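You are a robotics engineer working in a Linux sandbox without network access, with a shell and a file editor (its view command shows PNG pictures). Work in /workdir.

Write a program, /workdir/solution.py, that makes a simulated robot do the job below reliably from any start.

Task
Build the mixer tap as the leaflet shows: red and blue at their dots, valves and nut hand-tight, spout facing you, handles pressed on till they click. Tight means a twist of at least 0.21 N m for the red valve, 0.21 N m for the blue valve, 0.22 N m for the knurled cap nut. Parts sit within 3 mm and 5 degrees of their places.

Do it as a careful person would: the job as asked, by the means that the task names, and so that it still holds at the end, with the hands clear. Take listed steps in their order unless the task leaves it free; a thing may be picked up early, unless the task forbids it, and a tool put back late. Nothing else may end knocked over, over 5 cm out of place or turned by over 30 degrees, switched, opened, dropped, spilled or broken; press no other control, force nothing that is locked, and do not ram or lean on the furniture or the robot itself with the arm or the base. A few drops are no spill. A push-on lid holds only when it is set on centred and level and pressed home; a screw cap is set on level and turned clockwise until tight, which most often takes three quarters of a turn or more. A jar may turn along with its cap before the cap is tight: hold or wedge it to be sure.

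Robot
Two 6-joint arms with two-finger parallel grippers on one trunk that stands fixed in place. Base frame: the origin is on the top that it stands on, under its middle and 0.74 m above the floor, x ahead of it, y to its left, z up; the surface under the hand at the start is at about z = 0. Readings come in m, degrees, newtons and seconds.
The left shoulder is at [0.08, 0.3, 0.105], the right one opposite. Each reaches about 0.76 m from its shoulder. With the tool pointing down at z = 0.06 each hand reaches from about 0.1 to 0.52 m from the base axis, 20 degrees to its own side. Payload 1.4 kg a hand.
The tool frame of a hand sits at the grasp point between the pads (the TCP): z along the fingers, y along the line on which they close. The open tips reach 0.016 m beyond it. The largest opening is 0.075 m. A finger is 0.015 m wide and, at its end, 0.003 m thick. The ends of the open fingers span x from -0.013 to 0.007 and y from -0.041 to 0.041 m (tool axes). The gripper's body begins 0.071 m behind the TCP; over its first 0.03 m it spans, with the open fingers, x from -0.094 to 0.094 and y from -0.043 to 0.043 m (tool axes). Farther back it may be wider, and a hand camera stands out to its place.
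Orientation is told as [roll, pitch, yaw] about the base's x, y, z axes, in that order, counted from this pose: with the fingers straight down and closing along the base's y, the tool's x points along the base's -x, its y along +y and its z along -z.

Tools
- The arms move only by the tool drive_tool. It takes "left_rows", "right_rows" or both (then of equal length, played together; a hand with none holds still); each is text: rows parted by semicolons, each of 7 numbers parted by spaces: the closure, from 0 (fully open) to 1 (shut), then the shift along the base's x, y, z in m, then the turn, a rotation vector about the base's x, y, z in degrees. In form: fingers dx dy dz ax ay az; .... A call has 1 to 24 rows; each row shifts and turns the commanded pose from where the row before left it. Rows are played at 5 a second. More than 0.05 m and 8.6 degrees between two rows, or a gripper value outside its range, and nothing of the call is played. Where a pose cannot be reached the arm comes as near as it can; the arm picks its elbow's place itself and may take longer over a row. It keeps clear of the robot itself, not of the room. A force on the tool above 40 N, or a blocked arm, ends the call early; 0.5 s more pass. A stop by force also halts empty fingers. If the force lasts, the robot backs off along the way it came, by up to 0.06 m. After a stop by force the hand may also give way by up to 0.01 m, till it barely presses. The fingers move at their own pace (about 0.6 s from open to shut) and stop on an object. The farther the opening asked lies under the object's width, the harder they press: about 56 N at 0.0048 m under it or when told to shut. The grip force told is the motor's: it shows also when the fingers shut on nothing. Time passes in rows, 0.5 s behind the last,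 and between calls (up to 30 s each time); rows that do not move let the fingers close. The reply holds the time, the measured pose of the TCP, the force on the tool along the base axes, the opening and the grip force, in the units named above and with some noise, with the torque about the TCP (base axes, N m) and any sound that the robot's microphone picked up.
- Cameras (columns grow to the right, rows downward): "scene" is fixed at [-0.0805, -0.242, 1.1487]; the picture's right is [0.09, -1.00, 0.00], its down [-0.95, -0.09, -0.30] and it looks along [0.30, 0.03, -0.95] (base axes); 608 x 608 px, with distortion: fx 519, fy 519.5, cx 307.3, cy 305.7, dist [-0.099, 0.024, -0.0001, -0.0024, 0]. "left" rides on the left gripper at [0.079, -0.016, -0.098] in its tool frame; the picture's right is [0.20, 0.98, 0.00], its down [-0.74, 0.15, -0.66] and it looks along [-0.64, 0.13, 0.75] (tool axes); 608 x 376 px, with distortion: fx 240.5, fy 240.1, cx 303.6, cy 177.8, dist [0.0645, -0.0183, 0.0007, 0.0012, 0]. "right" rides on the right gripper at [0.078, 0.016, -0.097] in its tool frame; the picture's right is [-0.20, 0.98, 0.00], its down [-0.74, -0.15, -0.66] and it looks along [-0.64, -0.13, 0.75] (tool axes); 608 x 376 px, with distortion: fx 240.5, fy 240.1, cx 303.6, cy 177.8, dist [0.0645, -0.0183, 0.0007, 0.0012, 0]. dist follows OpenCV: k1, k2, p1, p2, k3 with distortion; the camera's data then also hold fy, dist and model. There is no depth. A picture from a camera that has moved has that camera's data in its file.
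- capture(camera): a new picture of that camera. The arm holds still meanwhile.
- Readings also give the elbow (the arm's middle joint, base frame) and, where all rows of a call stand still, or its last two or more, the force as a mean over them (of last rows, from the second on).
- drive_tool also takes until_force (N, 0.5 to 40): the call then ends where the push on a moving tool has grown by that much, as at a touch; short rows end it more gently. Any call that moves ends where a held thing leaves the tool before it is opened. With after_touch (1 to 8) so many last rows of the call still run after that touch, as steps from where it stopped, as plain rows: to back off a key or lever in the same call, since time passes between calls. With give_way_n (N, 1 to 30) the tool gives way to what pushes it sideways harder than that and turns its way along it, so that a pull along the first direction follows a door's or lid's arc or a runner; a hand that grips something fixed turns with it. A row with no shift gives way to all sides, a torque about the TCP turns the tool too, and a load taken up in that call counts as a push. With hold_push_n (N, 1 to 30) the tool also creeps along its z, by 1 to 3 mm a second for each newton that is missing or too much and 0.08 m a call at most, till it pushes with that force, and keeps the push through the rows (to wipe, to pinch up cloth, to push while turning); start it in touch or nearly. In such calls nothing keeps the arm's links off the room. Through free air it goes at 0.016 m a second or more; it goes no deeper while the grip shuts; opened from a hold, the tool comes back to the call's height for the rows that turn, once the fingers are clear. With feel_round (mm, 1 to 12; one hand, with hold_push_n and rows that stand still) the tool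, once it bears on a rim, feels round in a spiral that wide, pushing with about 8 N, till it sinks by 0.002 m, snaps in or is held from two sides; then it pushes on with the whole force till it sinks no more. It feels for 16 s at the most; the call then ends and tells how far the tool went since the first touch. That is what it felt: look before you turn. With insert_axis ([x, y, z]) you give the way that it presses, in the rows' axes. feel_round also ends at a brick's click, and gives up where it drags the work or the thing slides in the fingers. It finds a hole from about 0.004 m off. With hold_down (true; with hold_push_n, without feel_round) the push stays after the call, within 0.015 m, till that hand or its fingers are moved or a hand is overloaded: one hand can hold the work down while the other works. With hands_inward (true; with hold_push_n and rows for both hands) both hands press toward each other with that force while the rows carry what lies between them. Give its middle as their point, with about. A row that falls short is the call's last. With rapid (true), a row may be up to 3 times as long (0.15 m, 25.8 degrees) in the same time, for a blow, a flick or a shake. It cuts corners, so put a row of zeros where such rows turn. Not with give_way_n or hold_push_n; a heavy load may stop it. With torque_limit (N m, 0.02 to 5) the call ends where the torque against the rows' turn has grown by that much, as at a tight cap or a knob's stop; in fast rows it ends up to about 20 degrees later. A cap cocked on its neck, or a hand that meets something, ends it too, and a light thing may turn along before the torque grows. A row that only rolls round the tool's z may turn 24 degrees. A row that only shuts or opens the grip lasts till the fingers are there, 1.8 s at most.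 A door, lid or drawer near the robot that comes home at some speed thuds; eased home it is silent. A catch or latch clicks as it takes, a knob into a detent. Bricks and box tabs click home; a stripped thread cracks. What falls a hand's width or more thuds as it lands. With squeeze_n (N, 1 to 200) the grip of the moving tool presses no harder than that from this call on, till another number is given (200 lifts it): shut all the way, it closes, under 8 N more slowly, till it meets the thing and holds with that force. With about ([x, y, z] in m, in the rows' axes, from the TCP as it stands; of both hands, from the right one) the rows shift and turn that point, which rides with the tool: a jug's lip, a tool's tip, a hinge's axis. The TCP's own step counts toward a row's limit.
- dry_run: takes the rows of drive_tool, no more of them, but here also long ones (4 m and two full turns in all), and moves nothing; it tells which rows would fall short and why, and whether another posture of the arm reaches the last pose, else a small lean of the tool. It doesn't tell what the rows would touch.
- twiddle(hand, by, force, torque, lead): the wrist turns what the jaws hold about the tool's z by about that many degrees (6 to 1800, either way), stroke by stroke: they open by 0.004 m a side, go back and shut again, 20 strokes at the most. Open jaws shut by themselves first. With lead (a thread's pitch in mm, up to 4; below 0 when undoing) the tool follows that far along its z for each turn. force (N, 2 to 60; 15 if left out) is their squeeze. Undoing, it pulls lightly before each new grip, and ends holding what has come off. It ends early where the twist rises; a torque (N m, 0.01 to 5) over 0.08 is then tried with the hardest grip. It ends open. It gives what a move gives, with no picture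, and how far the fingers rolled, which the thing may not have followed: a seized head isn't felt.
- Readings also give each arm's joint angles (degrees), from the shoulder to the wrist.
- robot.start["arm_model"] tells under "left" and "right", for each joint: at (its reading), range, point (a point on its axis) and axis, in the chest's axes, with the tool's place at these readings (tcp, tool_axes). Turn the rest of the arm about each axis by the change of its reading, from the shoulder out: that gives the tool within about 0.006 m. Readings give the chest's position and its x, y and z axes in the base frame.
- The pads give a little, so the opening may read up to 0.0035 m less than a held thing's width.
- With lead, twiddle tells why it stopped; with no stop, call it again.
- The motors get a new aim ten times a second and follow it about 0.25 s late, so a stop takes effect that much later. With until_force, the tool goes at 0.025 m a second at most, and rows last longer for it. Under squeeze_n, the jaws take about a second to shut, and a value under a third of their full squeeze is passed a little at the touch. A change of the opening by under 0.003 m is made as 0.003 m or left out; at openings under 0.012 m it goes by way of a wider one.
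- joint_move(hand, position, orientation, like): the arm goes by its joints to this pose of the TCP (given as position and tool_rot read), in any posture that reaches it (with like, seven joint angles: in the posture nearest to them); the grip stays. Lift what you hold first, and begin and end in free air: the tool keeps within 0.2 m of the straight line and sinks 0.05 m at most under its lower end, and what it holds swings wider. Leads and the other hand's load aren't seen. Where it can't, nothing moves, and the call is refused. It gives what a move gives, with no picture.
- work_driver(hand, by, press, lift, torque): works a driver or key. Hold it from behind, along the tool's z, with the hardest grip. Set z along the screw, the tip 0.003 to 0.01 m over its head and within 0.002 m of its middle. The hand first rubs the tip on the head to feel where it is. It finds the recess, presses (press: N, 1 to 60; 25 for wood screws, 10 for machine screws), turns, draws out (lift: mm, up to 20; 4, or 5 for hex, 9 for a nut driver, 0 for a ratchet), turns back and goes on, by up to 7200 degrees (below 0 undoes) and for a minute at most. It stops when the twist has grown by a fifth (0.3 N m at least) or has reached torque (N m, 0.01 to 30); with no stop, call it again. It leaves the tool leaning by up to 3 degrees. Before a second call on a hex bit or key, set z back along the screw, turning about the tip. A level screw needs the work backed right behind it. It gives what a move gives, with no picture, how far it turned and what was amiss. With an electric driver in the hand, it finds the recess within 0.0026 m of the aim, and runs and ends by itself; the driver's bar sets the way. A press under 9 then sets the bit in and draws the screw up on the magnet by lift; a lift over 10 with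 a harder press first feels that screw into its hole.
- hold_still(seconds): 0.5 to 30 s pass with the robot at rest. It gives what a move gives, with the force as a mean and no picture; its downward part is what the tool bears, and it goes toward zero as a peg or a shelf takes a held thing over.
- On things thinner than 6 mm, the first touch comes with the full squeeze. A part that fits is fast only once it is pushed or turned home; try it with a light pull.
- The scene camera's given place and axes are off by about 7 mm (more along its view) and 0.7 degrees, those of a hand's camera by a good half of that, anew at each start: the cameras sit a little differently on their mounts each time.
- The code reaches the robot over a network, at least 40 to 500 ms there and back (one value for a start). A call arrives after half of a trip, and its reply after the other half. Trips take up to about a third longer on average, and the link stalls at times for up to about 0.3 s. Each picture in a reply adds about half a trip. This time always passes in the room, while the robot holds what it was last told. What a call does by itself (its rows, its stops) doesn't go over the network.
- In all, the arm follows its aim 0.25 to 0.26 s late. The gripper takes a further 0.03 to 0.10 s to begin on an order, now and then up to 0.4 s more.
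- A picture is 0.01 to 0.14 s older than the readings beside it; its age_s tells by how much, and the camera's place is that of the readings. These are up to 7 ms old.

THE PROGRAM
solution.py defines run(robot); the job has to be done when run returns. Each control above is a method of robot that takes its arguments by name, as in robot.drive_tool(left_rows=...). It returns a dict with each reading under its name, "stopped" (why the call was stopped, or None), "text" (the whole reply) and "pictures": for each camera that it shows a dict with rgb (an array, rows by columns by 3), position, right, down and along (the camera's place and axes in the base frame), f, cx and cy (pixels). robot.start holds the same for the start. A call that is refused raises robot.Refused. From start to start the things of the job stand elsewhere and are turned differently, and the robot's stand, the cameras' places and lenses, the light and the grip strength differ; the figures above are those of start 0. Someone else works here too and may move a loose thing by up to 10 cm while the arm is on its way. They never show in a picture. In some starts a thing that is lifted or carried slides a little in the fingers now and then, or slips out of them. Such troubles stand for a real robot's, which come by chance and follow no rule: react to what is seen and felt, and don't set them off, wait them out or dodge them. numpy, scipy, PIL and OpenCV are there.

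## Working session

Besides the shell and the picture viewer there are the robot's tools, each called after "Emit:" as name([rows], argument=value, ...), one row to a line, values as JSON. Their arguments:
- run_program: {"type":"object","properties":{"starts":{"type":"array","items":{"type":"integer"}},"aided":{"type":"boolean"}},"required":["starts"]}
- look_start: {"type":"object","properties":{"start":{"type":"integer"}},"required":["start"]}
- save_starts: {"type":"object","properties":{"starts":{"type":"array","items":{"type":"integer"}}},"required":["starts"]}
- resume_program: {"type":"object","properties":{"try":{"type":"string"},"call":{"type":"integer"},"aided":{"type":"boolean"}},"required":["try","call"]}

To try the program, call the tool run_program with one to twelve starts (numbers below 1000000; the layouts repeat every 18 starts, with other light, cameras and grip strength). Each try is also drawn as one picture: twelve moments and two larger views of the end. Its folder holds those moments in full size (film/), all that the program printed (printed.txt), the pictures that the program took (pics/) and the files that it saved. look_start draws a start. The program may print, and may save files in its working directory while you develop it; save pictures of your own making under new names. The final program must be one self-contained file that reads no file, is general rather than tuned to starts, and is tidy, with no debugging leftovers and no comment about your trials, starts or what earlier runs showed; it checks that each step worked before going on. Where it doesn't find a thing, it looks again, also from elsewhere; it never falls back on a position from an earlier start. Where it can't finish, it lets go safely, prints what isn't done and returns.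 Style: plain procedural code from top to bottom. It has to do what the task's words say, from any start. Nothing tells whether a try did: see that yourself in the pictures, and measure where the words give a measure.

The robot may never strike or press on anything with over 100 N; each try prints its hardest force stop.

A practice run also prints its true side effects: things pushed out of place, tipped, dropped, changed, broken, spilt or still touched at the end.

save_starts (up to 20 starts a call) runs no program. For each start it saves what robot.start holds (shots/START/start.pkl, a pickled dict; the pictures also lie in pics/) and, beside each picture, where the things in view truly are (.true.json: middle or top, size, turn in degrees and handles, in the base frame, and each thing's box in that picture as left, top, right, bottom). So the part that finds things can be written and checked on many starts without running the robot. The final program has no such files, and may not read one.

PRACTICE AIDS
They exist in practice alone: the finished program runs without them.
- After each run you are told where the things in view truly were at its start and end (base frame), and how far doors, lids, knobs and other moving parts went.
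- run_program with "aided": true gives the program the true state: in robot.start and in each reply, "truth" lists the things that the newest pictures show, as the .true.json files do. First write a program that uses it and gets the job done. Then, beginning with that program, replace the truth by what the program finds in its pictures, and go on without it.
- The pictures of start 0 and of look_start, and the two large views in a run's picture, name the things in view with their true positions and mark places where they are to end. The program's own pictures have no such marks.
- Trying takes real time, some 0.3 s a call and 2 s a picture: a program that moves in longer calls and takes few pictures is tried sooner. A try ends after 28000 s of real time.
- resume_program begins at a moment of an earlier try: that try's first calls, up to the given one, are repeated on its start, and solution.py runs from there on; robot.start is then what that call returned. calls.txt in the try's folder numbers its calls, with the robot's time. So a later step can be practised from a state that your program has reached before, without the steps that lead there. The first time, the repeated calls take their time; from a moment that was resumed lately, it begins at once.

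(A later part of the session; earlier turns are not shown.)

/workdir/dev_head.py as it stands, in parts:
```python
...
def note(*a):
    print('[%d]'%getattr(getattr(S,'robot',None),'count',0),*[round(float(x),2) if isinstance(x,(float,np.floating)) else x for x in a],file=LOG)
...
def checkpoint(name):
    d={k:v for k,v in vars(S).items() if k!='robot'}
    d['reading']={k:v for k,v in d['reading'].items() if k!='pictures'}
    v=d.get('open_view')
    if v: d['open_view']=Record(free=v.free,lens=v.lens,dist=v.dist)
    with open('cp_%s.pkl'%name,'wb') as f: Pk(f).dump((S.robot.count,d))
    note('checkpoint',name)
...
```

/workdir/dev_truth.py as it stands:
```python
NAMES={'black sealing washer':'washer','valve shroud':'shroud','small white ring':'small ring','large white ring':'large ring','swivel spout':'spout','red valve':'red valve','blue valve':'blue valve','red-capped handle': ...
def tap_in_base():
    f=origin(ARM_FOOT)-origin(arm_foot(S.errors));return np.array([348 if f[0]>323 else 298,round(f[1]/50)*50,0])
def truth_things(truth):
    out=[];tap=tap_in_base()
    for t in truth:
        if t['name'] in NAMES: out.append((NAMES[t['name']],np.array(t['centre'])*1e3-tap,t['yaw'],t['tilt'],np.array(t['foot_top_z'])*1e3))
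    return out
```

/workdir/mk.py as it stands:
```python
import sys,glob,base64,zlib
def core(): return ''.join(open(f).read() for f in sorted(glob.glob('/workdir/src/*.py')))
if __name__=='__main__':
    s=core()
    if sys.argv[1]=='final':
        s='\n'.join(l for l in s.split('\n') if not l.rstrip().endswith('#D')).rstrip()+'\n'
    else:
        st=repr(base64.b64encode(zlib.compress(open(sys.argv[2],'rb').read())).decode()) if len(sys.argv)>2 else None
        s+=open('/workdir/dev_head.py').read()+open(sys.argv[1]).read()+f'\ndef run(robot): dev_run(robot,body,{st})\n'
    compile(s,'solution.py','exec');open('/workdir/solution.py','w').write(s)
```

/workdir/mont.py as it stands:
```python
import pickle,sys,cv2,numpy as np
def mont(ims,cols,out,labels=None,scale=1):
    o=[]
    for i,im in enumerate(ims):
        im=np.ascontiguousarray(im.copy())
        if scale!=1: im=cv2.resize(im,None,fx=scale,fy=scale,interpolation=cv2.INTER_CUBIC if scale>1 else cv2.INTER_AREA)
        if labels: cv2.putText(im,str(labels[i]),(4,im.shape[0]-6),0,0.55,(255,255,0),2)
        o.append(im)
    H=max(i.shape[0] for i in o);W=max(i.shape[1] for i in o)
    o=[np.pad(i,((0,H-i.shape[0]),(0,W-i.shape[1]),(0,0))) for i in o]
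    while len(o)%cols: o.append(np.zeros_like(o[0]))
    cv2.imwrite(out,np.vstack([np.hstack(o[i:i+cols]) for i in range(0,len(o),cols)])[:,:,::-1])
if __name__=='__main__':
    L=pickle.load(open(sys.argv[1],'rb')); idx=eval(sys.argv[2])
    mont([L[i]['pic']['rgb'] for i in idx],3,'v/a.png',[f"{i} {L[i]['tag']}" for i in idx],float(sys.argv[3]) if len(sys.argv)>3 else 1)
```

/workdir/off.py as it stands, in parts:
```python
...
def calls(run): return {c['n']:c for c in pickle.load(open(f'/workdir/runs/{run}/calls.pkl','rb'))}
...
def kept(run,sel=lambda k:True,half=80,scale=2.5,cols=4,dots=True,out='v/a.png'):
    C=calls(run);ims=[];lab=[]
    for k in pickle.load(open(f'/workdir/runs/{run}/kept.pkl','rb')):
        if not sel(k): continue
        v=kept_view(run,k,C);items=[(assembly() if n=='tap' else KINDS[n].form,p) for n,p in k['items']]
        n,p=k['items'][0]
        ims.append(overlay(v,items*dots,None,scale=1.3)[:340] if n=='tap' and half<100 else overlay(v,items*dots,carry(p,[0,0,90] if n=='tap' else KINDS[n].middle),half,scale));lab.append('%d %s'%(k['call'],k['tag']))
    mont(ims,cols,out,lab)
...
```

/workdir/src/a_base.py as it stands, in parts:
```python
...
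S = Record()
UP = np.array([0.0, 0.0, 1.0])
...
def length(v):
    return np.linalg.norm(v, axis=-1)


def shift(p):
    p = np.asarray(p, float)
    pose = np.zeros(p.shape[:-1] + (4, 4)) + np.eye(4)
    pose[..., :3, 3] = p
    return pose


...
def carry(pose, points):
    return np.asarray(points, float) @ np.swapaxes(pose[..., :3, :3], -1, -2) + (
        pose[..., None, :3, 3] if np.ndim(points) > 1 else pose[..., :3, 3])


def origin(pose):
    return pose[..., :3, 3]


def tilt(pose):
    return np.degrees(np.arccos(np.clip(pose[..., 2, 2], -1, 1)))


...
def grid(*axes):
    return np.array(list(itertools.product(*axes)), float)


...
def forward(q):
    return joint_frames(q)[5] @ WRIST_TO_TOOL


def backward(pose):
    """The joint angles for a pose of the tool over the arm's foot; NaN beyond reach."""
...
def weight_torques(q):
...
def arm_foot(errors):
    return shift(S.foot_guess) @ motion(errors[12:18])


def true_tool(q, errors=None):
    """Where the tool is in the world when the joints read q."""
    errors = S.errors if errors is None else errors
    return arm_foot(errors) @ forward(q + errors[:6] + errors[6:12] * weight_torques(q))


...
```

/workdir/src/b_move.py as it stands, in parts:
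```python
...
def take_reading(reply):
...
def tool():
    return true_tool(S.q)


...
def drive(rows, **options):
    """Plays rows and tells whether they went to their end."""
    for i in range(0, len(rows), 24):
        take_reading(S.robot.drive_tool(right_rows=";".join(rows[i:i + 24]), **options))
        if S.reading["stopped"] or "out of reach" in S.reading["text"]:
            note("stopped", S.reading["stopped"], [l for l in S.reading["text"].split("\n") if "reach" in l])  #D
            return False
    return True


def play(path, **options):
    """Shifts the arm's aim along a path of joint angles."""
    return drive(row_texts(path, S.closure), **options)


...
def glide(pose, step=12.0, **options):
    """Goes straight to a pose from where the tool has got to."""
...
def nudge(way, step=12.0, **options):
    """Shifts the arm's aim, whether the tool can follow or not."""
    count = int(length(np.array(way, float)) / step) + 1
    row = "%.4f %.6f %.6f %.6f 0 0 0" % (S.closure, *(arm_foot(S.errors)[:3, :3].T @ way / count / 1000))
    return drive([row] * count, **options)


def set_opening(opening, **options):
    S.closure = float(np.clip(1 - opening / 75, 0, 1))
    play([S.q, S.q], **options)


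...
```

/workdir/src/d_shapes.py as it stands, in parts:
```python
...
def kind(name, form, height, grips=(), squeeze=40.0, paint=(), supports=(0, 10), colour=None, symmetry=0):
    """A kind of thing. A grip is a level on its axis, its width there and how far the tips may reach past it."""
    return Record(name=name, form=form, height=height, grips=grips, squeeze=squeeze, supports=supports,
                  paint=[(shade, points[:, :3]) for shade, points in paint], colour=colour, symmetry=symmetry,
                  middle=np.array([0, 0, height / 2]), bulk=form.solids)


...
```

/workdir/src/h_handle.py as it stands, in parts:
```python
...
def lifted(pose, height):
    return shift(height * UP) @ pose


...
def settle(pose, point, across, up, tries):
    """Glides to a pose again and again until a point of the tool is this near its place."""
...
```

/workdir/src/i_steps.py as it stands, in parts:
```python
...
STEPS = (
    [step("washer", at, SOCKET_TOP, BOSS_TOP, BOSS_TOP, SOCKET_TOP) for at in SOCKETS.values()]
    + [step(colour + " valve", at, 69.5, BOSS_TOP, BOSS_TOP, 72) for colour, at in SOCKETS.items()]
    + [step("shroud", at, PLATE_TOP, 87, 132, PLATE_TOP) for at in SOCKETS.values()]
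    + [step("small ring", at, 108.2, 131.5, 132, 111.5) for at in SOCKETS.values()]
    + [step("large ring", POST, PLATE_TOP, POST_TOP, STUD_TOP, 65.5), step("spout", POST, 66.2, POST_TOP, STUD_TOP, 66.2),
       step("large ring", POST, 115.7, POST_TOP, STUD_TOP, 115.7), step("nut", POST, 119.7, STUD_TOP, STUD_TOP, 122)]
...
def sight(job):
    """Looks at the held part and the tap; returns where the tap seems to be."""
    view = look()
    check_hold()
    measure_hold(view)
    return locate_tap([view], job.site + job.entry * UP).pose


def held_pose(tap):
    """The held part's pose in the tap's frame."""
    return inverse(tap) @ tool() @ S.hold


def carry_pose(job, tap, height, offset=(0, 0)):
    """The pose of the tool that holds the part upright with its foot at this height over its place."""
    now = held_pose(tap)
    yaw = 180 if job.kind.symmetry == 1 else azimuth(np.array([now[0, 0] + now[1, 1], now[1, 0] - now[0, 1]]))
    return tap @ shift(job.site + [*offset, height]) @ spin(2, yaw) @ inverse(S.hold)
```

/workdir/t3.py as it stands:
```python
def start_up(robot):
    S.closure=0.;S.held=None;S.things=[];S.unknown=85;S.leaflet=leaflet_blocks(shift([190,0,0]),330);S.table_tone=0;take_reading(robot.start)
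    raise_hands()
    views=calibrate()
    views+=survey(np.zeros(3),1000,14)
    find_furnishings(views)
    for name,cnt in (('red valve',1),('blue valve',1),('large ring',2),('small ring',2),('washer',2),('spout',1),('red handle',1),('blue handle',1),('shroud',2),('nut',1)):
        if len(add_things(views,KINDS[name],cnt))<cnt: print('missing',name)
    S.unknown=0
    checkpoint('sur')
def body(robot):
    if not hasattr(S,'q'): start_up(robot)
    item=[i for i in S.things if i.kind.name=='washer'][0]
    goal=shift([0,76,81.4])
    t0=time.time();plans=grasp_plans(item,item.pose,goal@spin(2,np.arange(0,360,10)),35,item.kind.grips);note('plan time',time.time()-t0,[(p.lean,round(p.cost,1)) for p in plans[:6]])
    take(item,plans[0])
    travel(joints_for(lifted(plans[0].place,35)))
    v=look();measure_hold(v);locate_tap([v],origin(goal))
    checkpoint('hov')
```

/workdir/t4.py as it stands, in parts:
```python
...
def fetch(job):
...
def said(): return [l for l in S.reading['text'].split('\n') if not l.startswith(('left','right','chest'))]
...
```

```bash
cd /workdir && cut -c1-330 runs/015_start4/log.txt; tail -5 runs/015_start4/calls.txt | cut -c1-200
```

```text
[246] hold red valve 0.53 0.81 [ 0.02  0.06 -0.06  0.06 -0.03 -0.02] 30.0
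[246] tap 0.78 259 [ 0.03 -0.08  0.36 -0.42 -0.02  0.31] doubt [0.07 0.14 0.12 0.1  0.04 0.09]
[250] tap 0.78 292 [ 0.16 -0.08  0.35 -0.1  -0.06  0.71] doubt [0.11 0.1  0.09 0.06 0.06 0.15]
[250] valve z 74.65 0.75
[251]   settle [-0.54 -0.18  0.14]
[252] grip [ 0.   76.   74.65] yaw -0.0 tilt 0.0 F [0.9, -0.1, -0.3] M [-0.15, 0.13, 0.0] 29.7 ['t: 317.7']
[254] turn [ 0.11 75.04 74.52] yaw -84.4 tilt 0.7 F [-1.1, -1.1, 0.6] M [0.07, -0.05, 0.05] 29.7 ['t: 322.0']
[255] turn [-0.91 76.22 74.3 ] yaw -169.8 tilt 1.2 F [1.0, -0.1, 1.3] M [0.29, -0.23, 0.04] 29.7 ['t: 325.6']
[258] tap 0.77 285 [ 0.11 -0.05  0.24 -0.33 -0.08  0.01] doubt [0.11 0.1  0.1  0.06 0.05 0.16]
[258] valve z 74.72 0.77
[259]   settle [0.27 0.33 0.  ]
[260] grip [ 0.   76.   74.72] yaw -0.0 tilt 0.0 F [1.4, -0.6, -0.3] M [-0.02, 0.1, -0.01] 29.2 ['t: 333.7']
[262] turn [ 0.26 76.02 74.78] yaw -84.1 tilt 0.6 F [2.7, 1.7, 1.5] M [0.19, 0.21, 0.07] 29.2 ['t: 338.1']
[263] turn [ 0.62 75.36 74.45] yaw -169.6 tilt 0.9 F [1.4, 1.2, 2.4] M [-0.03, 0.08, 0.06] 29.2 ['t: 341.6']
[266] tap 0.74 289 [ 0.09 -0.11  0.22 -0.21 -0.24 -0.22] doubt [0.11 0.09 0.1  0.06 0.05 0.17]
[266] valve z 74.59 0.68
[267]   settle [ 0.06 -0.03 -0.34]
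[268] grip [-0.   76.   74.59] yaw -0.0 tilt 0.0 F [1.2, 1.1, 0.4] M [0.03, -0.02, -0.01] 29.7 ['t: 349.9']
[270] turn [ 0.85 76.09 74.35] yaw -84.5 tilt 0.6 F [-1.9, -0.7, 0.3] M [0.15, -0.06, 0.04] 29.7 ['t: 354.3']
[271] turn [ 1.1  75.37 73.83] yaw -169.8 tilt 0.8 F [2.7, 1.7, 2.5] M [-0.09, 0.19, 0.07] 29.7 ['t: 357.9']
[274] tap 0.74 281 [ 0.16 -0.17 -0.1   0.22 -0.89 -0.59] doubt [0.12 0.09 0.1  0.06 0.06 0.17]
[274] valve z 74.15 0.7
[275]   settle [-2.36  1.43 -0.86]
[276]   settle [-0.65 -0.59 -0.84]
[277] grip [-0.   76.   74.15] yaw 0.0 tilt 0.0 F [-2.8, -2.2, 0.3] M [0.09, -0.15, 0.08] 29.4 ['t: 367.1']
[279] turn [ 0.48 76.55 74.1 ] yaw -84.5 tilt 0.5 F [0.7, 0.0, -0.5] M [0.09, 0.27, 0.05] 29.4 ['t: 371.5']
[280] turn [ 0.62 74.85 73.61] yaw -169.4 tilt 1.0 F [1.0, -0.5, 0.9] M [0.45, -0.23, 0.05] 29.4 ['t: 375.1']
[283] tap 0.7 292 [ 0.01 -0.19 -0.03 -0.13  0.02 -0.7 ] doubt [0.12 0.09 0.09 0.06 0.07 0.17]
[283] valve z 74.02 0.66
[284]   settle [ 0.   -0.31  0.21]
[285] grip [ 0.   76.   74.02] yaw 0.0 tilt 0.0 F [0.2, -0.3, -0.4] M [-0.02, 0.04, -0.01] 29.2 ['t: 383.8']
[287] turn [-0.28 75.33 73.68] yaw -84.2 tilt 0.8 F [-1.1, -2.8, 1.0] M [0.26, 0.08, 0.07] 29.2 ['t: 388.2']
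[288] turn [-0.68 75.61 73.48] yaw -169.3 tilt 1.1 F [1.5, -0.2, 2.8] M [0.22, -0.02, 0.05] 29.2 ['t: 391.8']
[291] tap 0.71 285 [ 0.22 -0.21 -0.1  -0.08  0.06 -0.94] doubt [0.11 0.09 0.1  0.06 0.05 0.17]
[291] valve z 73.28 0.71
[292]   settle [ 0.46  0.28 -0.31]
[293] grip [-0.   76.   73.28] yaw 0.0 tilt 0.0 F [0.3, 0.9, 0.1] M [-0.15, 0.18, -0.01] 29.7 ['t: 400.2']
[295] turn [-0.12 75.37 73.24] yaw -84.3 tilt 0.9 F [-1.9, -2.1, -0.1] M [0.18, -0.01, 0.06] 29.7 ['t: 404.6']
[296] turn [-1.03 76.   72.84] yaw -169.4 tilt 1.7 F [-0.8, -1.1, 0.4] M [0.53, -0.49, 0.02] 30.0 ['t: 408.2']
[299] tap 0.69 284 [ 0.16 -0.14 -0.19 -0.2   0.08 -2.25] doubt [0.12 0.1  0.1  0.06 0.06 0.17]
[299] valve z 73.14 0.71
[300]   settle [0.76 0.54 0.76]
[301]   settle [0.26 1.05 0.55]
[302] grip [ 0.   76.   73.14] yaw 0.0 tilt 0.0 F [0.2, 0.4, 0.3] M [-0.08, 0.1, 0.0] 29.2 ['t: 417.4']
[304] stopped stopped in row 14 (right hand): the torque grew by the amount asked; the commanded pose is now the measured one []
[304] turn [ 0.93 75.29 72.82] yaw -74.3 tilt 0.7 F [-0.1, 0.8, 0.2] M [-0.03, -0.07, 0.01] 29.2 ['t: 421.9', 'stopped in row 14 (right hand): the torque grew by the amount asked; the commanded pose is now the measured one']
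[304] checkpoint tight
[305] more [ 1.23 74.19 72.53] yaw -74.9 tilt 0.7 F [-2.2, -2.3, 0.2] M [0.15, 0.06, 0.23] 29.2 ['t: 422.7']
[306] more [ 1.69 74.8  72.72] yaw -77.3 tilt 0.7 F [1.4, 0.8, 2.1] M [-0.02, 0.14, 0.29] 28.9 ['t: 423.4']
[307] more [ 1.7  74.57 72.63] yaw -79.8 tilt 0.9 F [-1.6, -0.1, -0.1] M [0.05, 0.15, 0.32] 28.9 ['t: 424.2']
[308] more [ 1.29 74.69 72.61] yaw -82.1 tilt 0.6 F [0.1, 0.7, -0.1] M [-0.11, 0.04, 0.4] 28.9 ['t: 425.0']
[309] more [ 1.09 74.58 72.41] yaw -84.8 tilt 0.6 F [-2.5, -3.6, 0.4] M [0.22, 0.12, 0.49] 28.9 ['t: 425.8']
[310] more [ 1.73 74.39 72.61] yaw -87.6 tilt 0.8 F [-0.2, -2.0, 0.3] M [0.21, 0.2, 0.59] 29.2 ['t: 426.6']
[311] more [ 1.34 74.17 72.61] yaw -90.1 tilt 0.8 F [0.7, -1.0, 0.7] M [0.23, 0.13, 0.57] 29.4 ['t: 427.3']
[312] more [ 0.93 74.   72.71] yaw -93.2 tilt 0.9 F [-0.8, -2.4, -0.8] M [0.24, 0.11, 0.53] 29.4 ['t: 428.1']
[313] more [ 0.94 74.31 72.6 ] yaw -96.7 tilt 0.7 F [-0.3, -1.5, 0.8] M [0.05, 0.04, 0.59] 29.7 ['t: 429.4']
[314] more [-0.05 73.78 72.89] yaw -100.2 tilt 0.7 F [-1.8, -0.8, 0.1] M [0.13, 0.06, 0.53] 29.7 ['t: 430.2']
[315] more [-0.94 73.87 72.58] yaw -103.4 tilt 0.8 F [-2.2, -1.9, -0.4] M [0.22, 0.12, 0.4] 29.7 ['t: 430.9']
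[316] more [-1.12 73.76 72.78] yaw -106.5 tilt 0.9 F [3.8, 2.1, 1.8] M [0.05, 0.22, 0.45] 29.7 ['t: 431.8']
[317] more [-2.29 73.79 72.57] yaw -110.3 tilt 0.8 F [1.4, 0.7, 2.1] M [0.08, 0.11, 0.28] 29.7 ['t: 432.6']
[318] more [-3.12 73.6  72.46] yaw -113.7 tilt 0.9 F [-0.4, -1.8, 0.1] M [0.14, 0.06, 0.26] 29.4 ['t: 433.4']
315 430.9 s drive_tool
316 431.8 s drive_tool
317 432.6 s drive_tool
318 433.4 s drive_tool
319 433.4 s capture
```

```bash
cd /workdir && cat > t.py <<'E'
exec(open('off.py').read())
import matplotlib;matplotlib.use('Agg');import matplotlib.pyplot as plt
D=[]
for run in ('011_start4','012_start4','015_start4'):
    C=calls(run);aim=None
    for n,c in sorted(C.items()):
        if c['name']!='drive_tool': continue
        r=c['reply'];q0=getattr(S,'q',None);take_reading(r)
        if aim is None or r['stopped']:
            aim=forward(S.q);qa=S.q;print('reset',run,n);continue
        for row in c['kw']['right_rows'].split(';'):
            x=np.array(row.split(),float);R=Rotation.from_rotvec(x[4:],degrees=True).as_matrix();aim=aim.copy();aim[:3,:3]=R@aim[:3,:3];aim[:3,3]+=x[1:4]*1000
        qa0=qa;qa=backward(aim);D.append((n,qa-S.q,S.q-q0,qa-qa0,weight_torques(S.q),run))
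        if 95<n<125 and run[:3]=='012': print(n,'e',qa-S.q,'moved',S.q-q0,'cmd',qa-qa0)
e,m,c,w=(np.array([d[k] for d in D]) for k in (1,2,3,4));rr=np.array([d[5][:3]=='012' for d in D])
f,ax=plt.subplots(2,3,figsize=(16,9))
for j,a in enumerate(ax.flat): a.scatter(np.arcsinh(m[rr,j]/.1),e[rr,j],c=w[rr,j],s=10);a.set_title('j%d'%(j+1));a.grid()
plt.savefig('v/a.png')
E
python t.py
```

```text
Traceback (most recent call last):
  File "/workdir/t.py", line 2, in <module>
    import matplotlib;matplotlib.use('Agg');import matplotlib.pyplot as plt
    ^^^^^^^^^^^^^^^^^
ModuleNotFoundError: No module named 'matplotlib'
```

View /workdir/v/a.png

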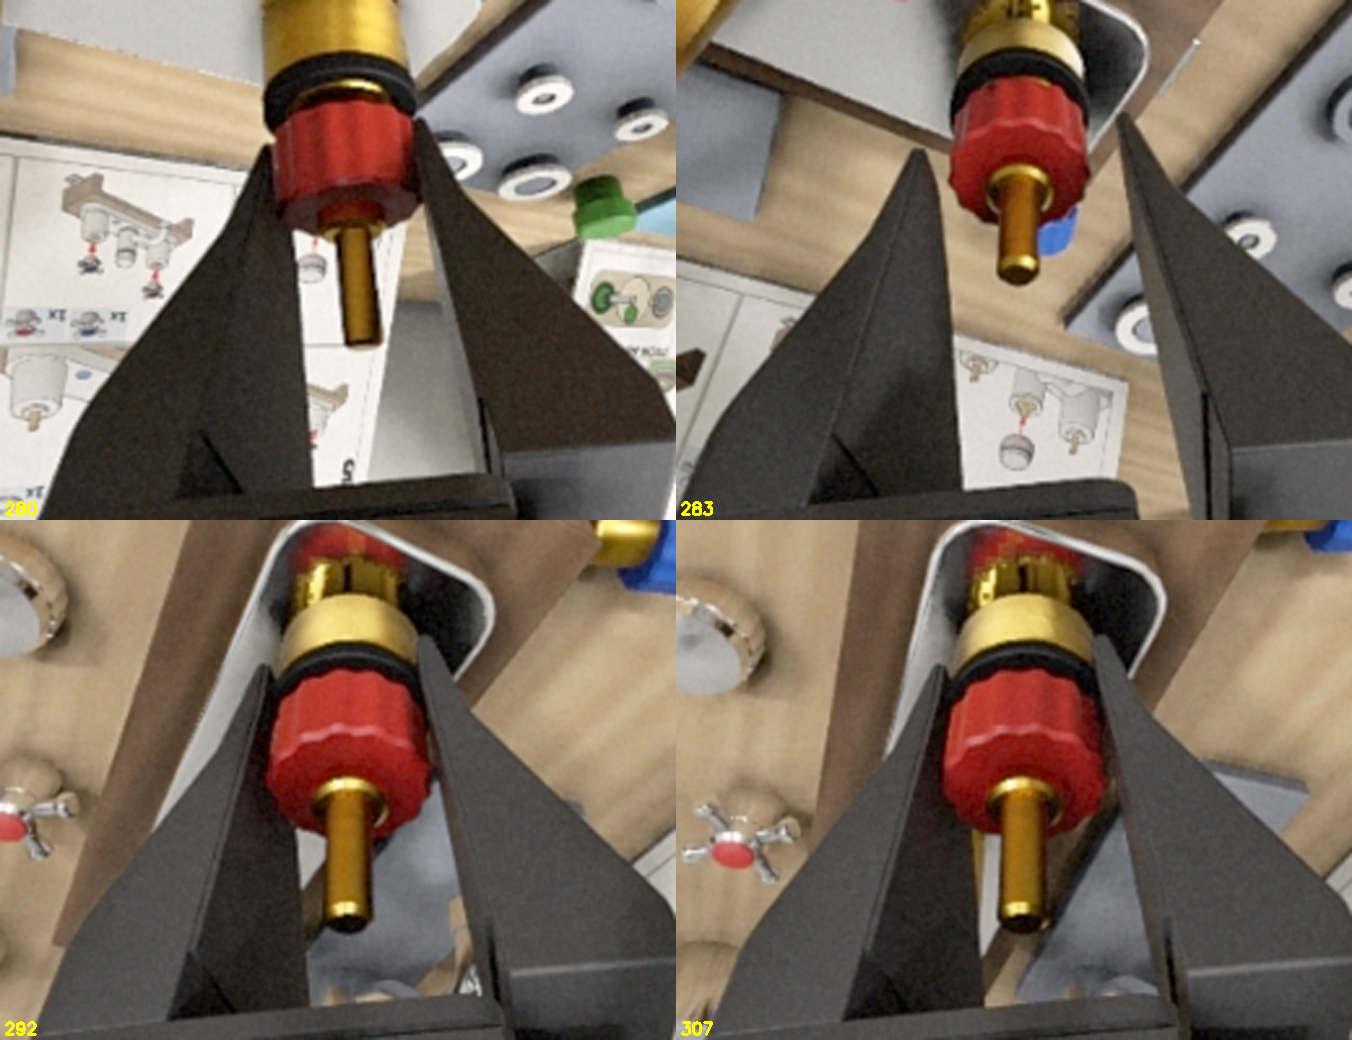

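```bash
cd /workdir && sed -i '/matplotlib/d;/^f,ax/d;/^for j,a/d;/^plt/d' t.py && cat >> t.py <<'E'
for j in range(6):
    print('j',j+1,[(lo,np.percentile(e[s,j],[10,50,90]).round(2).tolist(),int(s.sum())) for lo,hi in ((-999,-3),(-3,-.5),(-.5,-.03),(-.03,.03),(.03,.5),(.5,3),(3,999)) for s in [rr&(m[:,j]>lo)&(m[:,j]<=hi)] if s.sum()>2])
E
python t.py | cut -c1-330
```

```text
reset 011_start4 1
reset 012_start4 68
96 e [ 0.24 -0.57  0.73 -0.5   0.48  0.33] moved [ 0.    0.02  0.88 -0.8   0.1   0.  ] cmd [ 0.    0.08  1.15 -1.23  0.    0.  ]
97 e [ 0.27 -0.77 -0.08  0.41  0.46  0.25] moved [-0.03  0.08 -1.09  1.11  0.02  0.07] cmd [-0.01 -0.11 -1.9   2.02 -0.   -0.01]
98 e [ 0.2  -0.59 -0.12  0.35  0.44  0.29] moved [ 0.01  0.31 -0.44  0.03 -0.02 -0.08] cmd [-0.05  0.5  -0.48 -0.02 -0.04 -0.05]
99 e [ 0.2  -0.56 -0.09  0.4   0.42  0.29] moved [-0.06  0.16 -0.07 -0.09  0.01  0.03] cmd [-0.07  0.19 -0.05 -0.05 -0.02  0.04]
100 e [ 0.12 -0.53  0.31  0.16  0.4   0.32] moved [ 0.08  0.03  0.15 -0.28 -0.01 -0.02] cmd [-0.    0.06  0.55 -0.52 -0.03  0.01]
101 e [ 0.23 -0.54  0.1   0.28  0.33  0.43] moved [-0.11  0.08  1.37 -1.35  0.07 -0.11] cmd [ 0.    0.08  1.15 -1.23  0.    0.  ]
102 e [ 0.09 -0.63 -0.6   0.77  0.32  0.39] moved [ 0.14 -0.02 -1.21  1.52  0.01  0.04] cmd [-0.01 -0.11 -1.9   2.02 -0.   -0.01]
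103 e [ 0.13 -0.54 -0.43  0.6   0.21  0.47] moved [-0.03 -0.01 -0.64  0.36 -0.01 -0.03] cmd [ 0.02  0.08 -0.47  0.19 -0.11  0.05]
104 e [ 0.24 -0.57 -0.22  0.41  0.39  0.51] moved [-0.06  0.1  -0.02  0.02 -0.29  0.04] cmd [ 0.05  0.08  0.18 -0.17 -0.11  0.08]
105 e [ 0.16 -0.51  0.07  0.25  0.46  0.49] moved [ 0.18 -0.05  0.44 -0.6   0.12  0.08] cmd [ 0.11  0.01  0.74 -0.75  0.19  0.06]
106 e [ 0.19 -0.44  0.75 -0.5   0.45  0.42] moved [-0.02  0.    0.48 -0.48  0.02  0.07] cmd [ 0.    0.07  1.16 -1.23  0.    0.  ]
107 e [ 0.21 -0.49 -0.56  0.77  0.45  0.43] moved [-0.02 -0.05 -0.6   0.75 -0.01 -0.02] cmd [-0.01 -0.11 -1.91  2.02 -0.   -0.01]
108 e [ 0.07 -0.77 -0.21  0.8   0.45  0.19] moved [-0.27 -0.05  0.06 -0.01 -0.04 -0.17] cmd [-0.4  -0.33  0.41  0.02 -0.04 -0.41]
109 e [ 0.05 -0.93 -0.08  0.71  0.48  0.05] moved [-0.11 -0.12  0.21  0.11 -0.03 -0.1 ] cmd [-0.13 -0.28  0.34  0.03  0.   -0.24]
110 e [ 0.05 -0.95 -0.09  0.35  0.52 -0.06] moved [-0.03 -0.11  0.69 -0.28  0.02  0.07] cmd [-0.02 -0.13  0.67 -0.65  0.06 -0.04]
111 e [ 0.07 -0.94  0.57 -0.33  0.52 -0.05] moved [-0.01  0.06  0.49 -0.55 -0.   -0.01] cmd [ 0.    0.07  1.16 -1.23  0.    0.  ]
112 e [ 0.05 -0.79 -0.78  0.87  0.52 -0.06] moved [ 0.   -0.25 -0.56  0.81  0.    0.  ] cmd [-0.01 -0.1  -1.92  2.02 -0.   -0.01]
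113 e [ 0.01 -0.82 -0.72  0.64  0.47 -0.12] moved [-0.08  0.05 -0.37  0.12  0.08 -0.07] cmd [-0.12  0.02 -0.31 -0.11  0.03 -0.13]
114 e [ 0.01 -0.85 -0.46  0.4   0.44 -0.13] moved [-0.04 -0.02 -0.19  0.01 -0.01 -0.04] cmd [-0.04 -0.04  0.07 -0.23 -0.05 -0.05]
115 e [-0.01 -0.86  0.17  0.08  0.4  -0.15] moved [ 0.03  0.01  0.17 -0.48  0.    0.03] cmd [ 0.   -0.01  0.8  -0.8  -0.03  0.01]
116 e [-0.05 -0.64  0.06  0.27  0.82 -0.09] moved [ 0.05 -0.15  1.28 -1.42 -0.42 -0.05] cmd [ 0.    0.07  1.17 -1.23  0.    0.  ]
117 e [ 0.09 -0.81 -0.51  0.6   0.73 -0.05] moved [-0.15  0.08 -1.37  1.69  0.09 -0.05] cmd [-0.01 -0.09 -1.93  2.02 -0.   -0.01]
119 e [ 0.15 -0.13 -0.9   0.87  0.68  0.19] moved [  0.65   8.4  -11.6   11.29   1.49   0.14] cmd [  0.71   9.09 -12.    11.55   1.44   0.37]
120 e [ 0.06 -0.17 -0.74  0.8   0.52  0.39] moved [ 0.16  0.71 -0.55  0.35  0.11  0.06] cmd [ 0.06  0.66 -0.39  0.28 -0.05  0.26]
121 e [ 0.3  -0.24 -0.46  0.63  0.52  0.25] moved [-0.32  0.01  0.46 -0.47 -0.19  0.08] cmd [-0.08 -0.05  0.74 -0.64 -0.19 -0.05]
122 e [ 0.19 -0.04  0.53 -0.36  0.53  0.34] moved [ 0.12 -0.19  0.37 -0.38 -0.01 -0.08] cmd [ 0.    0.01  1.37 -1.38  0.    0.  ]
123 e [ 0.01 -0.64 -0.56  0.83  0.42  0.26] moved [ 0.17  0.6  -1.08  0.98  0.11  0.07] cmd [-0.01 -0.   -2.18  2.18 -0.   -0.01]
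124 e [ 0.05 -1.19  0.09  0.28  0.34  0.22] moved [-0.1   0.09 -0.25  0.36  0.    0.  ] cmd [-0.05 -0.47  0.4  -0.19 -0.09 -0.04]
reset 015_start4 247
reset 015_start4 304
j 1 [(-999, [-0.43, -0.14, -0.11], 3), (-0.5, [-0.2, 0.06, 0.28], 55), (-0.03, [-0.17, 0.05, 0.2], 39), (0.03, [-0.1, 0.04, 0.29], 53), (0.5, [-0.41, 0.14, 0.15], 3), (3, [-0.15, 0.19, 0.26], 4)]
j 2 [(-999, [-1.17, -0.79, -0.54], 5), (-3, [-0.94, -0.92, -0.65], 3), (-0.5, [-1.2, -0.78, -0.39], 55), (-0.03, [-1.14, -0.79, -0.51], 37), (0.03, [-0.98, -0.72, -0.54], 46), (0.5, [-0.71, -0.55, -0.14], 7), (3, [-0.62, -0.35, 0.52], 5)]
j 3 [(-999, [-1.27, -0.66, 0.24], 10), (-3, [-1.04, -0.63, -0.2], 28), (-0.5, [-0.84, -0.17, 0.36], 23), (-0.03, [-0.67, -0.19, 0.61], 9), (0.03, [-0.51, -0.04, 0.54], 43), (0.5, [-0.38, 0.11, 0.77], 36), (3, [-0.38, 0.05, 0.95], 9)]
j 4 [(-999, [-0.43, 0.02, 0.33], 8), (-3, [-0.59, -0.1, 0.48], 40), (-0.5, [-0.15, 0.2, 0.64], 37), (-0.03, [-0.25, 0.41, 0.75], 16), (0.03, [-0.12, 0.35, 0.77], 25), (0.5, [0.33, 0.57, 0.92], 24), (3, [0.22, 0.79, 1.52], 8)]
j 5 [(-999, [-0.51, -0.46, 0.14], 3), (-3, [-0.5, 0.28, 0.58], 5), (-0.5, [0.11, 0.47, 0.66], 42), (-0.03, [0.22, 0.45, 0.71], 63), (0.03, [0.31, 0.48, 0.66], 38), (0.5, [0.59, 0.68, 0.75], 3), (3, [0.23, 0.43, 0.69], 4)]
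j 6 [(-999, [-0.48, -0.39, 0.13], 4), (-0.5, [-0.13, 0.19, 0.39], 55), (-0.03, [-0.14, 0.21, 0.47], 44), (0.03, [-0.11, 0.26, 0.49], 47), (3, [0.14, 0.4, 0.46], 6)]
```

```bash
cd /workdir && sed -i 's/step(colour + " valve", at, 69.5, BOSS_TOP, BOSS_TOP, 72)/step(colour + " valve", at, 70.2, BOSS_TOP, BOSS_TOP, 74.3)/' src/i_steps.py && cat > t7.py <<'E'
exec(open('/workdir/t4.py').read())
def pos(job,tap): return origin(held_pose(tap))-job.site-job.entry*UP
def jmove(job,way,n=1,js=(0,1,2),**o):
    foot=origin(S.hold);J=np.array([(carry(true_tool(S.q+.01*np.eye(6)[j]),foot)-carry(tool(),foot))/.01 for j in js]).T
    dq=np.zeros(6);dq[list(js)]=np.linalg.lstsq(J,way,rcond=None)[0]
    return play(S.q+np.linspace(0,1,n+1)[:,None]*dq,**o)
def dither(amp=3,n=20):
    k=np.arange(n+1);a=amp*(1-k/n);p=np.c_[a*np.sin(k*np.pi/2),a*np.cos(k*np.pi/2)*(k>0),0*k]/1000
    drive(["%.4f %.6f %.6f %.6f 0 0 0"%(S.closure,*d) for d in np.diff(p,axis=0)])
def body(robot):
    set_opening(42);glide(lifted(tool(),40))
    [i for i in S.things if i.kind.name=='red valve'][0].pose=shift([0,76,70.2])
    job=STEPS[8];tap=fetch(job);foot=origin(S.hold)
    settle(carry_pose(job,tap,job.entry+10),foot,.5,1.2,3);tap=sight(job)
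    checkpoint('lr')
    for k in range(3):
        note('hold',pos(job,tap));take_reading(robot.hold_still(seconds=1));note('hold',pos(job,tap))
        for d in (-6,6): jmove(job,d*UP,2,(1,));note('j2',d,pos(job,tap))
        for d in (-6,6): nudge(d*UP,3.1);note('nudge',d,pos(job,tap))
    for k in range(6):
        e=[0,0,10]-pos(job,tap);nudge(e);a=pos(job,tap);dither();note('dither',e,a,pos(job,tap))
    rng=np.random.default_rng(0)
    for m in range(2):
      for k in range(4):
        t=np.r_[rng.uniform(-1.5,1.5,2),10];L=[]
        for i in range(8):
            e=t-pos(job,tap);L.append(e.round(1).tolist())
            if length(e[:2])<.25: break
            jmove(job,e*[1,1,.3]) if m else nudge(e*[1,1,.3])
        note('creep',m,L)
E
python mk.py t7.py runs/015_start4/cp_tight.pkl
```

```text
(no output)
```

Emit:
resume_program(try="015_start4", call=304)

```text
start 4: the program ran to its end; ended at 437 s after 14 calls; force stops 0; side effects: mx glide1 is still touched; picture: runs/016_start4/film.png
truly, at the start (base frame, m): black sealing washer middle [0.26, 0.122, 0.021], turned -91.0 degrees; valve shroud middle [0.176, -0.354, 0.023], turned 92.0 degrees; small white ring middle [0.395, 0.119, 0.02], turned -91.0 degrees; large white ring middle [0.46, 0.117, 0.02], turned -91.0 degrees; black sealing washer middle [0.259, 0.058, 0.021], turned -91.0 degrees; valve shroud middle [0.258, -0.364, 0.023], turned -134.0 degrees; small white ring middle [0.394, 0.055, 0.02], turned -91.0 degrees; large white ring middle [0.459, 0.053, 0.02], turned -91.0 degrees; swivel spout middle [0.458, -0.244, 0.045], turned -178.0 degrees; red valve middle [0.327, 0.12, 0.041], turned -91.0 degrees; red-capped handle middle [0.273, -0.222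, 0.014], turned 36.0 degrees; blue valve middle [0.431, -0.025, 0.016], turned -160.0 degrees; blue-capped handle middle [0.348, -0.344, 0.014], turned 144.0 degrees; knurled cap nut middle [0.255, -0.135, 0.011], turned 129.0 degrees; clear juice cup middle [0.368, 0.285, 0.026], turned -90.0 degrees; crank middle [0.478, 0.329, 0.039], turned -90.0 degrees
truly, at the end (base frame, m): black sealing washer middle [0.348, -0.226, 0.084], turned -163.0 degrees; valve shroud middle [0.176, -0.354, 0.023], turned 92.0 degrees; small white ring middle [0.395, 0.119, 0.02], turned -91.0 degrees; large white ring middle [0.46, 0.117, 0.02], turned -91.0 degrees; black sealing washer middle [0.347, -0.074, 0.084], turned -160.0 degrees; valve shroud middle [0.258, -0.364, 0.023], turned -134.0 degrees; small white ring middle [0.394, 0.055, 0.02], turned -91.0 degrees; large white ring middle [0.457, 0.053, 0.054], turned -91.0 degrees; swivel spout middle [0.458, -0.244, 0.045], turned -178.0 degrees; red valve middle [0.348, -0.074, 0.101], turned -119.0 degrees; blue valve middle [0.431, -0.025, 0.016], turned -160.0 degrees; blue-capped handle middle [0.348, -0.344, 0.014], turned 144.0 degrees; knurled cap nut middle [0.255, -0.135, 0.011], turned 129.0 degrees; grey parts board middle [0.359, 0.088, 0.011], turned -91.0 degrees; green pusher middle [0.478, 0.195, 0.016], turned -90.0 degrees; green pulp cup middle [0.368, 0.198, 0.026], turned -90.0 degrees
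Traceback (most recent call last):
  File "solution.py", line 1434, in dev_run
    try: body(spy)
         ~~~~^^^^^
  File "solution.py", line 1454, in body
    job=STEPS[8];tap=fetch(job);foot=origin(S.hold)
                     ~~~~~^^^^^
  File "<string>", line 9, in fetch
  File "solution.py", line 1378, in placing_pose
    raise Failed("the part can't be brought to its place as it is held")
<run_path>.Failed: the part can't be brought to its place as it is held

calls 318 real 16 cpu 1
```

```bash
cd /workdir && cut -c1-260 runs/016_start4/log.txt
```

```text
[306] stopped None ['right hand out of reach, approached as far as the arm can: row 4 (row 4: joint 4 at its end (1 is at the shoulder); short by 0.01 m and 0.0 degrees)']
[307] take large ring lean 32.5 cost 5.41 gap 5.5 [42.83 40.4  74.97 32.44 97.03 12.81] [ 26.53  -7.1  124.75  30.67  87.79  -0.68]
[309] inspect large ring 0.94 1.0 0.82 [ 1.04 -0.16  1.35] [-0.01  0.68  0.04 -1.46 -1.16  1.35]
[310]   settle [-0.15  2.78  1.61]
[311]   settle [-0.37  0.67 -2.58]
[313]   settle [0.87 1.08 2.34]
[314]   settle [ 0.25  0.36 -0.88]
[315]   settle [-1.63  0.43 -1.53]
[316] gripped 37.0 21.7 [  38.44 -143.49  -11.06    1.59    0.     11.93]
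[318] hold large ring 0.37 0.8 [-0.93  0.15  2.35 -1.18 -0.24 -0.78] 37.0
[318] Traceback (most recent call last):
  File "solution.py", line 1434, in dev_run
    try: body(spy)
         ~~~~^^^^^
  File "solution.py", line 1454, in body
    job=STEPS[8];tap=fetch(job);foot=origin(S.hold)
                     ~~~~~^^^^^
  File "<string>", line 9, in fetch
  File "solution.py", line 1378, in placing_pose
    raise Failed("the part can't be brought to its place as it is held")
<run_path>.Failed: the part can't be brought to its place as it is held
```

```bash
cd /workdir && sed -i 's/STUD_TOP, 65.5), step/STUD_TOP, 72), step/' src/i_steps.py && sed -i 's/set_opening(42);glide(lifted(tool(),40))/set_opening(42);glide(lifted(tool(),22))/' t7.py && python mk.py t7.py runs/015_start4/cp_tight.pkl
```

```text
(no output)
```

Emit:
resume_program(try="015_start4", call=304)

```text
start 4: the program ran to its end; ended at 524 s after 89 calls; force stops 0; side effects: mx glide1 is still touched; picture: runs/017_start4/film.png
truly, at the start (base frame, m): black sealing washer middle [0.26, 0.122, 0.021], turned -91.0 degrees; valve shroud middle [0.176, -0.354, 0.023], turned 92.0 degrees; small white ring middle [0.395, 0.119, 0.02], turned -91.0 degrees; large white ring middle [0.46, 0.117, 0.02], turned -91.0 degrees; black sealing washer middle [0.259, 0.058, 0.021], turned -91.0 degrees; valve shroud middle [0.258, -0.364, 0.023], turned -134.0 degrees; small white ring middle [0.394, 0.055, 0.02], turned -91.0 degrees; large white ring middle [0.459, 0.053, 0.02], turned -91.0 degrees; swivel spout middle [0.458, -0.244, 0.045], turned -178.0 degrees; red valve middle [0.327, 0.12, 0.041], turned -91.0 degrees; red-capped handle middle [0.273, -0.222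, 0.014], turned 36.0 degrees; blue valve middle [0.431, -0.025, 0.016], turned -160.0 degrees; blue-capped handle middle [0.348, -0.344, 0.014], turned 144.0 degrees; knurled cap nut middle [0.255, -0.135, 0.011], turned 129.0 degrees; clear juice cup middle [0.368, 0.285, 0.026], turned -90.0 degrees; crank middle [0.478, 0.329, 0.039], turned -90.0 degrees
truly, at the end (base frame, m): black sealing washer middle [0.348, -0.226, 0.084], turned -163.0 degrees; valve shroud middle [0.176, -0.354, 0.023], turned 92.0 degrees; small white ring middle [0.395, 0.119, 0.02], turned -91.0 degrees; large white ring middle [0.46, 0.117, 0.02], turned -91.0 degrees; black sealing washer middle [0.347, -0.074, 0.084], turned -160.0 degrees; valve shroud middle [0.258, -0.364, 0.023], turned -134.0 degrees; small white ring middle [0.394, 0.055, 0.02], turned -91.0 degrees; large white ring middle [0.345, -0.153, 0.131], turned -101.0 degrees; swivel spout middle [0.458, -0.244, 0.045], turned -178.0 degrees; red valve middle [0.348, -0.074, 0.101], turned -119.0 degrees; red-capped handle middle [0.273, -0.222, 0.014], turned 36.0 degrees; blue valve middle [0.431, -0.025, 0.016], turned -160.0 degrees; knurled cap nut middle [0.255, -0.135, 0.011], turned 129.0 degrees; grey spout rest middle [0.458, -0.235, 0.023], turned -88.0 degrees; clear juice cup middle [0.368, 0.285, 0.026], turned -90.0 degrees; juicer stand middle [0.348, 0.475, 0.058], turned -90.0 degrees
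calls 393 real 120 cpu 1
```

```bash
cd /workdir && cut -c1-260 runs/017_start4/log.txt
```

```text
[307] take large ring lean 25.0 cost 2.82 gap 5.5 [41.59 47.79 59.8  47.1  90.85  3.42] [ 26.79  -0.94 115.23  41.54  88.28  -0.69]
[309] inspect large ring 0.94 1.0 0.81 [-0.02  1.06  1.2 ] [ 0.06  0.58  0.08 -1.02 -1.44  1.2 ]
[310]   settle [1.56 1.   2.8 ]
[312]   settle [0.37 1.25 1.29]
[313]   settle [0.27 0.94 0.09]
[314] gripped 37.0 21.2 [  53.39 -146.74  -11.65    3.14    0.     12.82]
[316] hold large ring 0.4 0.81 [-0.69  0.28  1.29 -0.7  -0.23 -1.  ] 37.0
[318] hold large ring 0.46 0.81 [-0.23  0.04  0.44 -0.44 -0.11  0.68] 37.0
[318] tap 0.85 511 [ 0.08 -0.33 -0.13  0.16 -0.46  0.18] doubt [0.07 0.12 0.06 0.09 0.07 0.09]
[319]   settle [1.59 1.89 0.04]
[320]   settle [ 0.88 -0.35 -2.28]
[321]   settle [ 0.53 -0.2  -0.26]
[322] hold large ring 0.39 0.71 [-0.33 -0.83  0.62 -0.46 -0.12  0.64] 37.0
[322] tap 0.88 516 [ 0.11 -0.36  0.02 -0.4   0.15  0.31] doubt [0.06 0.12 0.06 0.08 0.07 0.07]
[322] checkpoint lr
[322] hold [ 1.77 -0.54  9.22]
[323] hold [ 1.78 -0.56  9.13]
[324] j2 -6 [ 1.96 -1.52  5.98]
[325] j2 6 [ 1.55 -0.76  7.62]
[326] nudge -6 [ 1.13 -0.78  4.21]
[327] nudge 6 [ 0.63 -0.46  7.8 ]
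[327] hold [ 0.63 -0.46  7.8 ]
[328] hold [ 0.83 -0.56  8.1 ]
[329] j2 -6 [ 0.93 -1.32  5.56]
[330] j2 6 [ 0.68 -0.89  7.28]
[331] nudge -6 [ 1.3 -0.9  4.4]
[332] nudge 6 [ 0.82 -0.67  8.1 ]
[332] hold [ 0.82 -0.67  8.1 ]
[333] hold [ 0.82 -0.77  8.2 ]
[334] j2 -6 [ 1.09 -0.63  4.95]
[335] j2 6 [ 1.07 -0.07  8.92]
[336] nudge -6 [ 1.46 -1.11  3.53]
[337] nudge 6 [ 1.05 -1.7   7.21]
[339] dither [-1.05  1.7   2.79] [ 0.5   0.16 10.43] [ 0.31  0.98 12.03]
[341] dither [-0.31 -0.98 -2.03] [ 0.09  0.66 11.02] [ 0.3  -0.23 10.13]
[343] dither [-0.3   0.23 -0.13] [-0.3   0.68 10.33] [-0.7  -0.02 10.22]
[345] dither [ 0.7   0.02 -0.22] [-0.3   0.08 10.33] [ 0.3  -0.23  9.83]
[347] dither [-0.3   0.23  0.17] [ 0.3  -0.23  9.83] [-0.22 -0.04  9.32]
[349] dither [0.22 0.04 0.68] [-0.22  0.06  9.32] [ 1.02  0.48 11.14]
[351] creep 0 [[-0.6, -1.2, -1.1], [-0.7, -1.0, -1.1], [0.1, 0.1, -0.5]]
[359] creep 0 [[-1.7, -0.6, -0.5], [0.4, 0.3, 0.2], [0.4, 0.3, 0.2], [0.5, 0.1, 0.2], [0.5, 0.1, 0.2], [0.2, 0.4, 0.2], [0.4, -0.2, 0.2], [0.4, -0.1, 0.1]]
[367] creep 0 [[2.6, 2.9, 0.1], [-0.2, 0.7, -0.4], [-1.1, 0.2, -0.6], [-0.9, -0.2, -0.6], [-0.8, -0.2, -0.7], [0.8, -0.4, 0.7], [0.7, -0.3, 0.8], [0.4, 0.4, 0.8]]
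[375] creep 0 [[-0.7, -0.5, 0.3], [-0.6, 0.0, 0.2], [-0.4, -0.5, 0.1], [-0.6, -0.1, -0.1], [-0.3, -0.4, -0.4], [-0.2, -0.5, -0.4], [-0.2, -0.5, -0.4], [1.1, 1.0, -1.0]]
[383] creep 1 [[1.1, 1.1, -0.8], [0.8, 0.6, -0.1], [0.7, 0.3, 0.4], [-0.3, 0.1, 0.3], [-0.3, 0.2, 0.2], [-0.3, 0.1, 0.2], [0.1, -0.9, 0.1], [-0.3, -0.1, 0.2]]
[391] creep 1 [[0.4, -2.9, 0.1], [-0.4, -0.9, 0.2], [-0.4, -0.7, 0.2], [-1.1, 0.9, 0.2], [-0.6, -0.0, -0.1], [-0.3, -0.4, -1.0], [1.0, 0.5, -0.4], [0.9, 0.7, -0.3]]
[392] creep 1 [[1.1, 0.5, -0.4], [0.1, 0.2, -0.5]]
[393] creep 1 [[-0.3, 0.6, -0.5], [0.0, 0.1, 0.1]]
```

```bash
cd /workdir && cat > t.py <<'E'
exec(open('off.py').read())
kept('017_start4',lambda k:k['tag']!='tap',half=60,scale=5,cols=2)
E
python t.py
```

```text
(no output)
```

View /workdir/v/a.png

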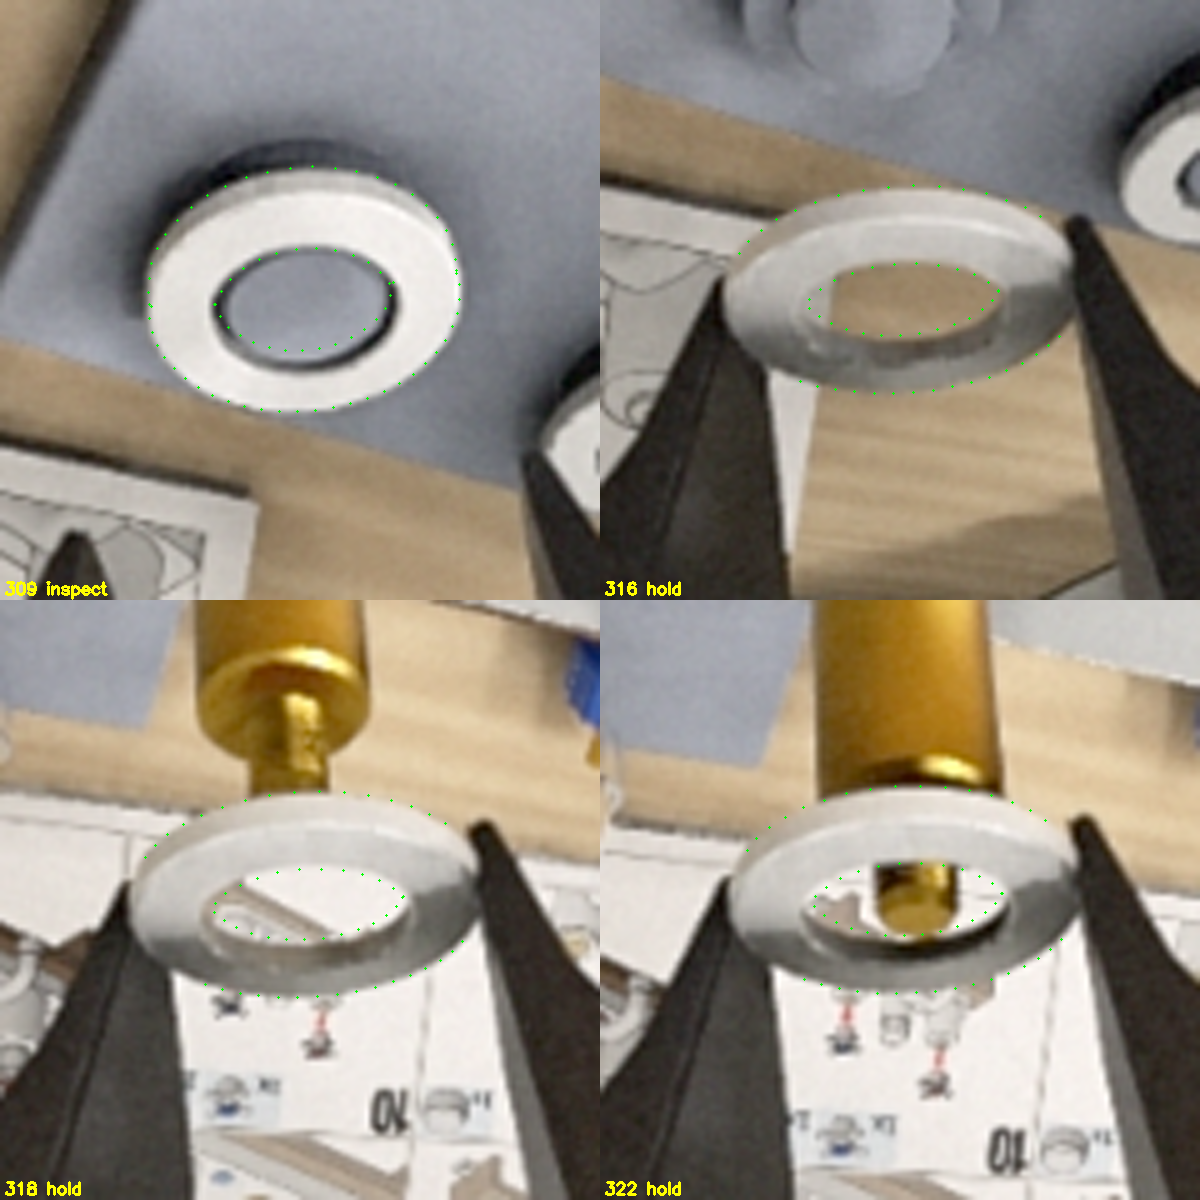

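```bash
cd /workdir && cat >> t4.py <<'E'
exec(open('/workdir/dev_truth.py').read())
def pos(job,tap): return origin(held_pose(tap))-job.site-job.entry*UP
def versus(tap):
    est=carry(held_pose(tap),S.held.kind.middle);T=[t for t in truth_things(S.robot.truth or []) if t[0]==S.held.kind.name]
    if T:
        t=min(T,key=lambda t:length(t[1]-est));note('   est',est,'true',t[1],'diff',est-t[1],'tilt %.1f true %s'%(tilt(held_pose(tap)),t[3]))
def feel(mm=4,push=8):
    down=(arm_foot(S.errors)[:3,:3].T@-UP).tolist()
    drive(["%.4f 0 0 0 0 0 0"%S.closure]*2,hold_push_n=push,feel_round=mm,insert_axis=down)
E
cat > t7.py <<'E'
exec(open('/workdir/t4.py').read())
def body(robot):
    job=STEPS[8];foot=origin(S.hold);tap=sight(job);versus(tap)
    for o in [(2,0),(0,2),(-2,0),(0,-2),(0,0)]:
        settle(carry_pose(job,tap,job.entry+5,o),foot,.8,1.2,2);tap=sight(job);versus(tap)
        glide(carry_pose(job,tap,job.entry,o));note('at',pos(job,tap))
        feel();note('felt',pos(job,tap),said(),S.reading['right_force'])
        tap=sight(job);versus(tap)
        glide(lifted(tool(),max(8-pos(job,tap)[2],4)),5)
E
python mk.py t7.py runs/017_start4/cp_lr.pkl
```

```text
(no output)
```

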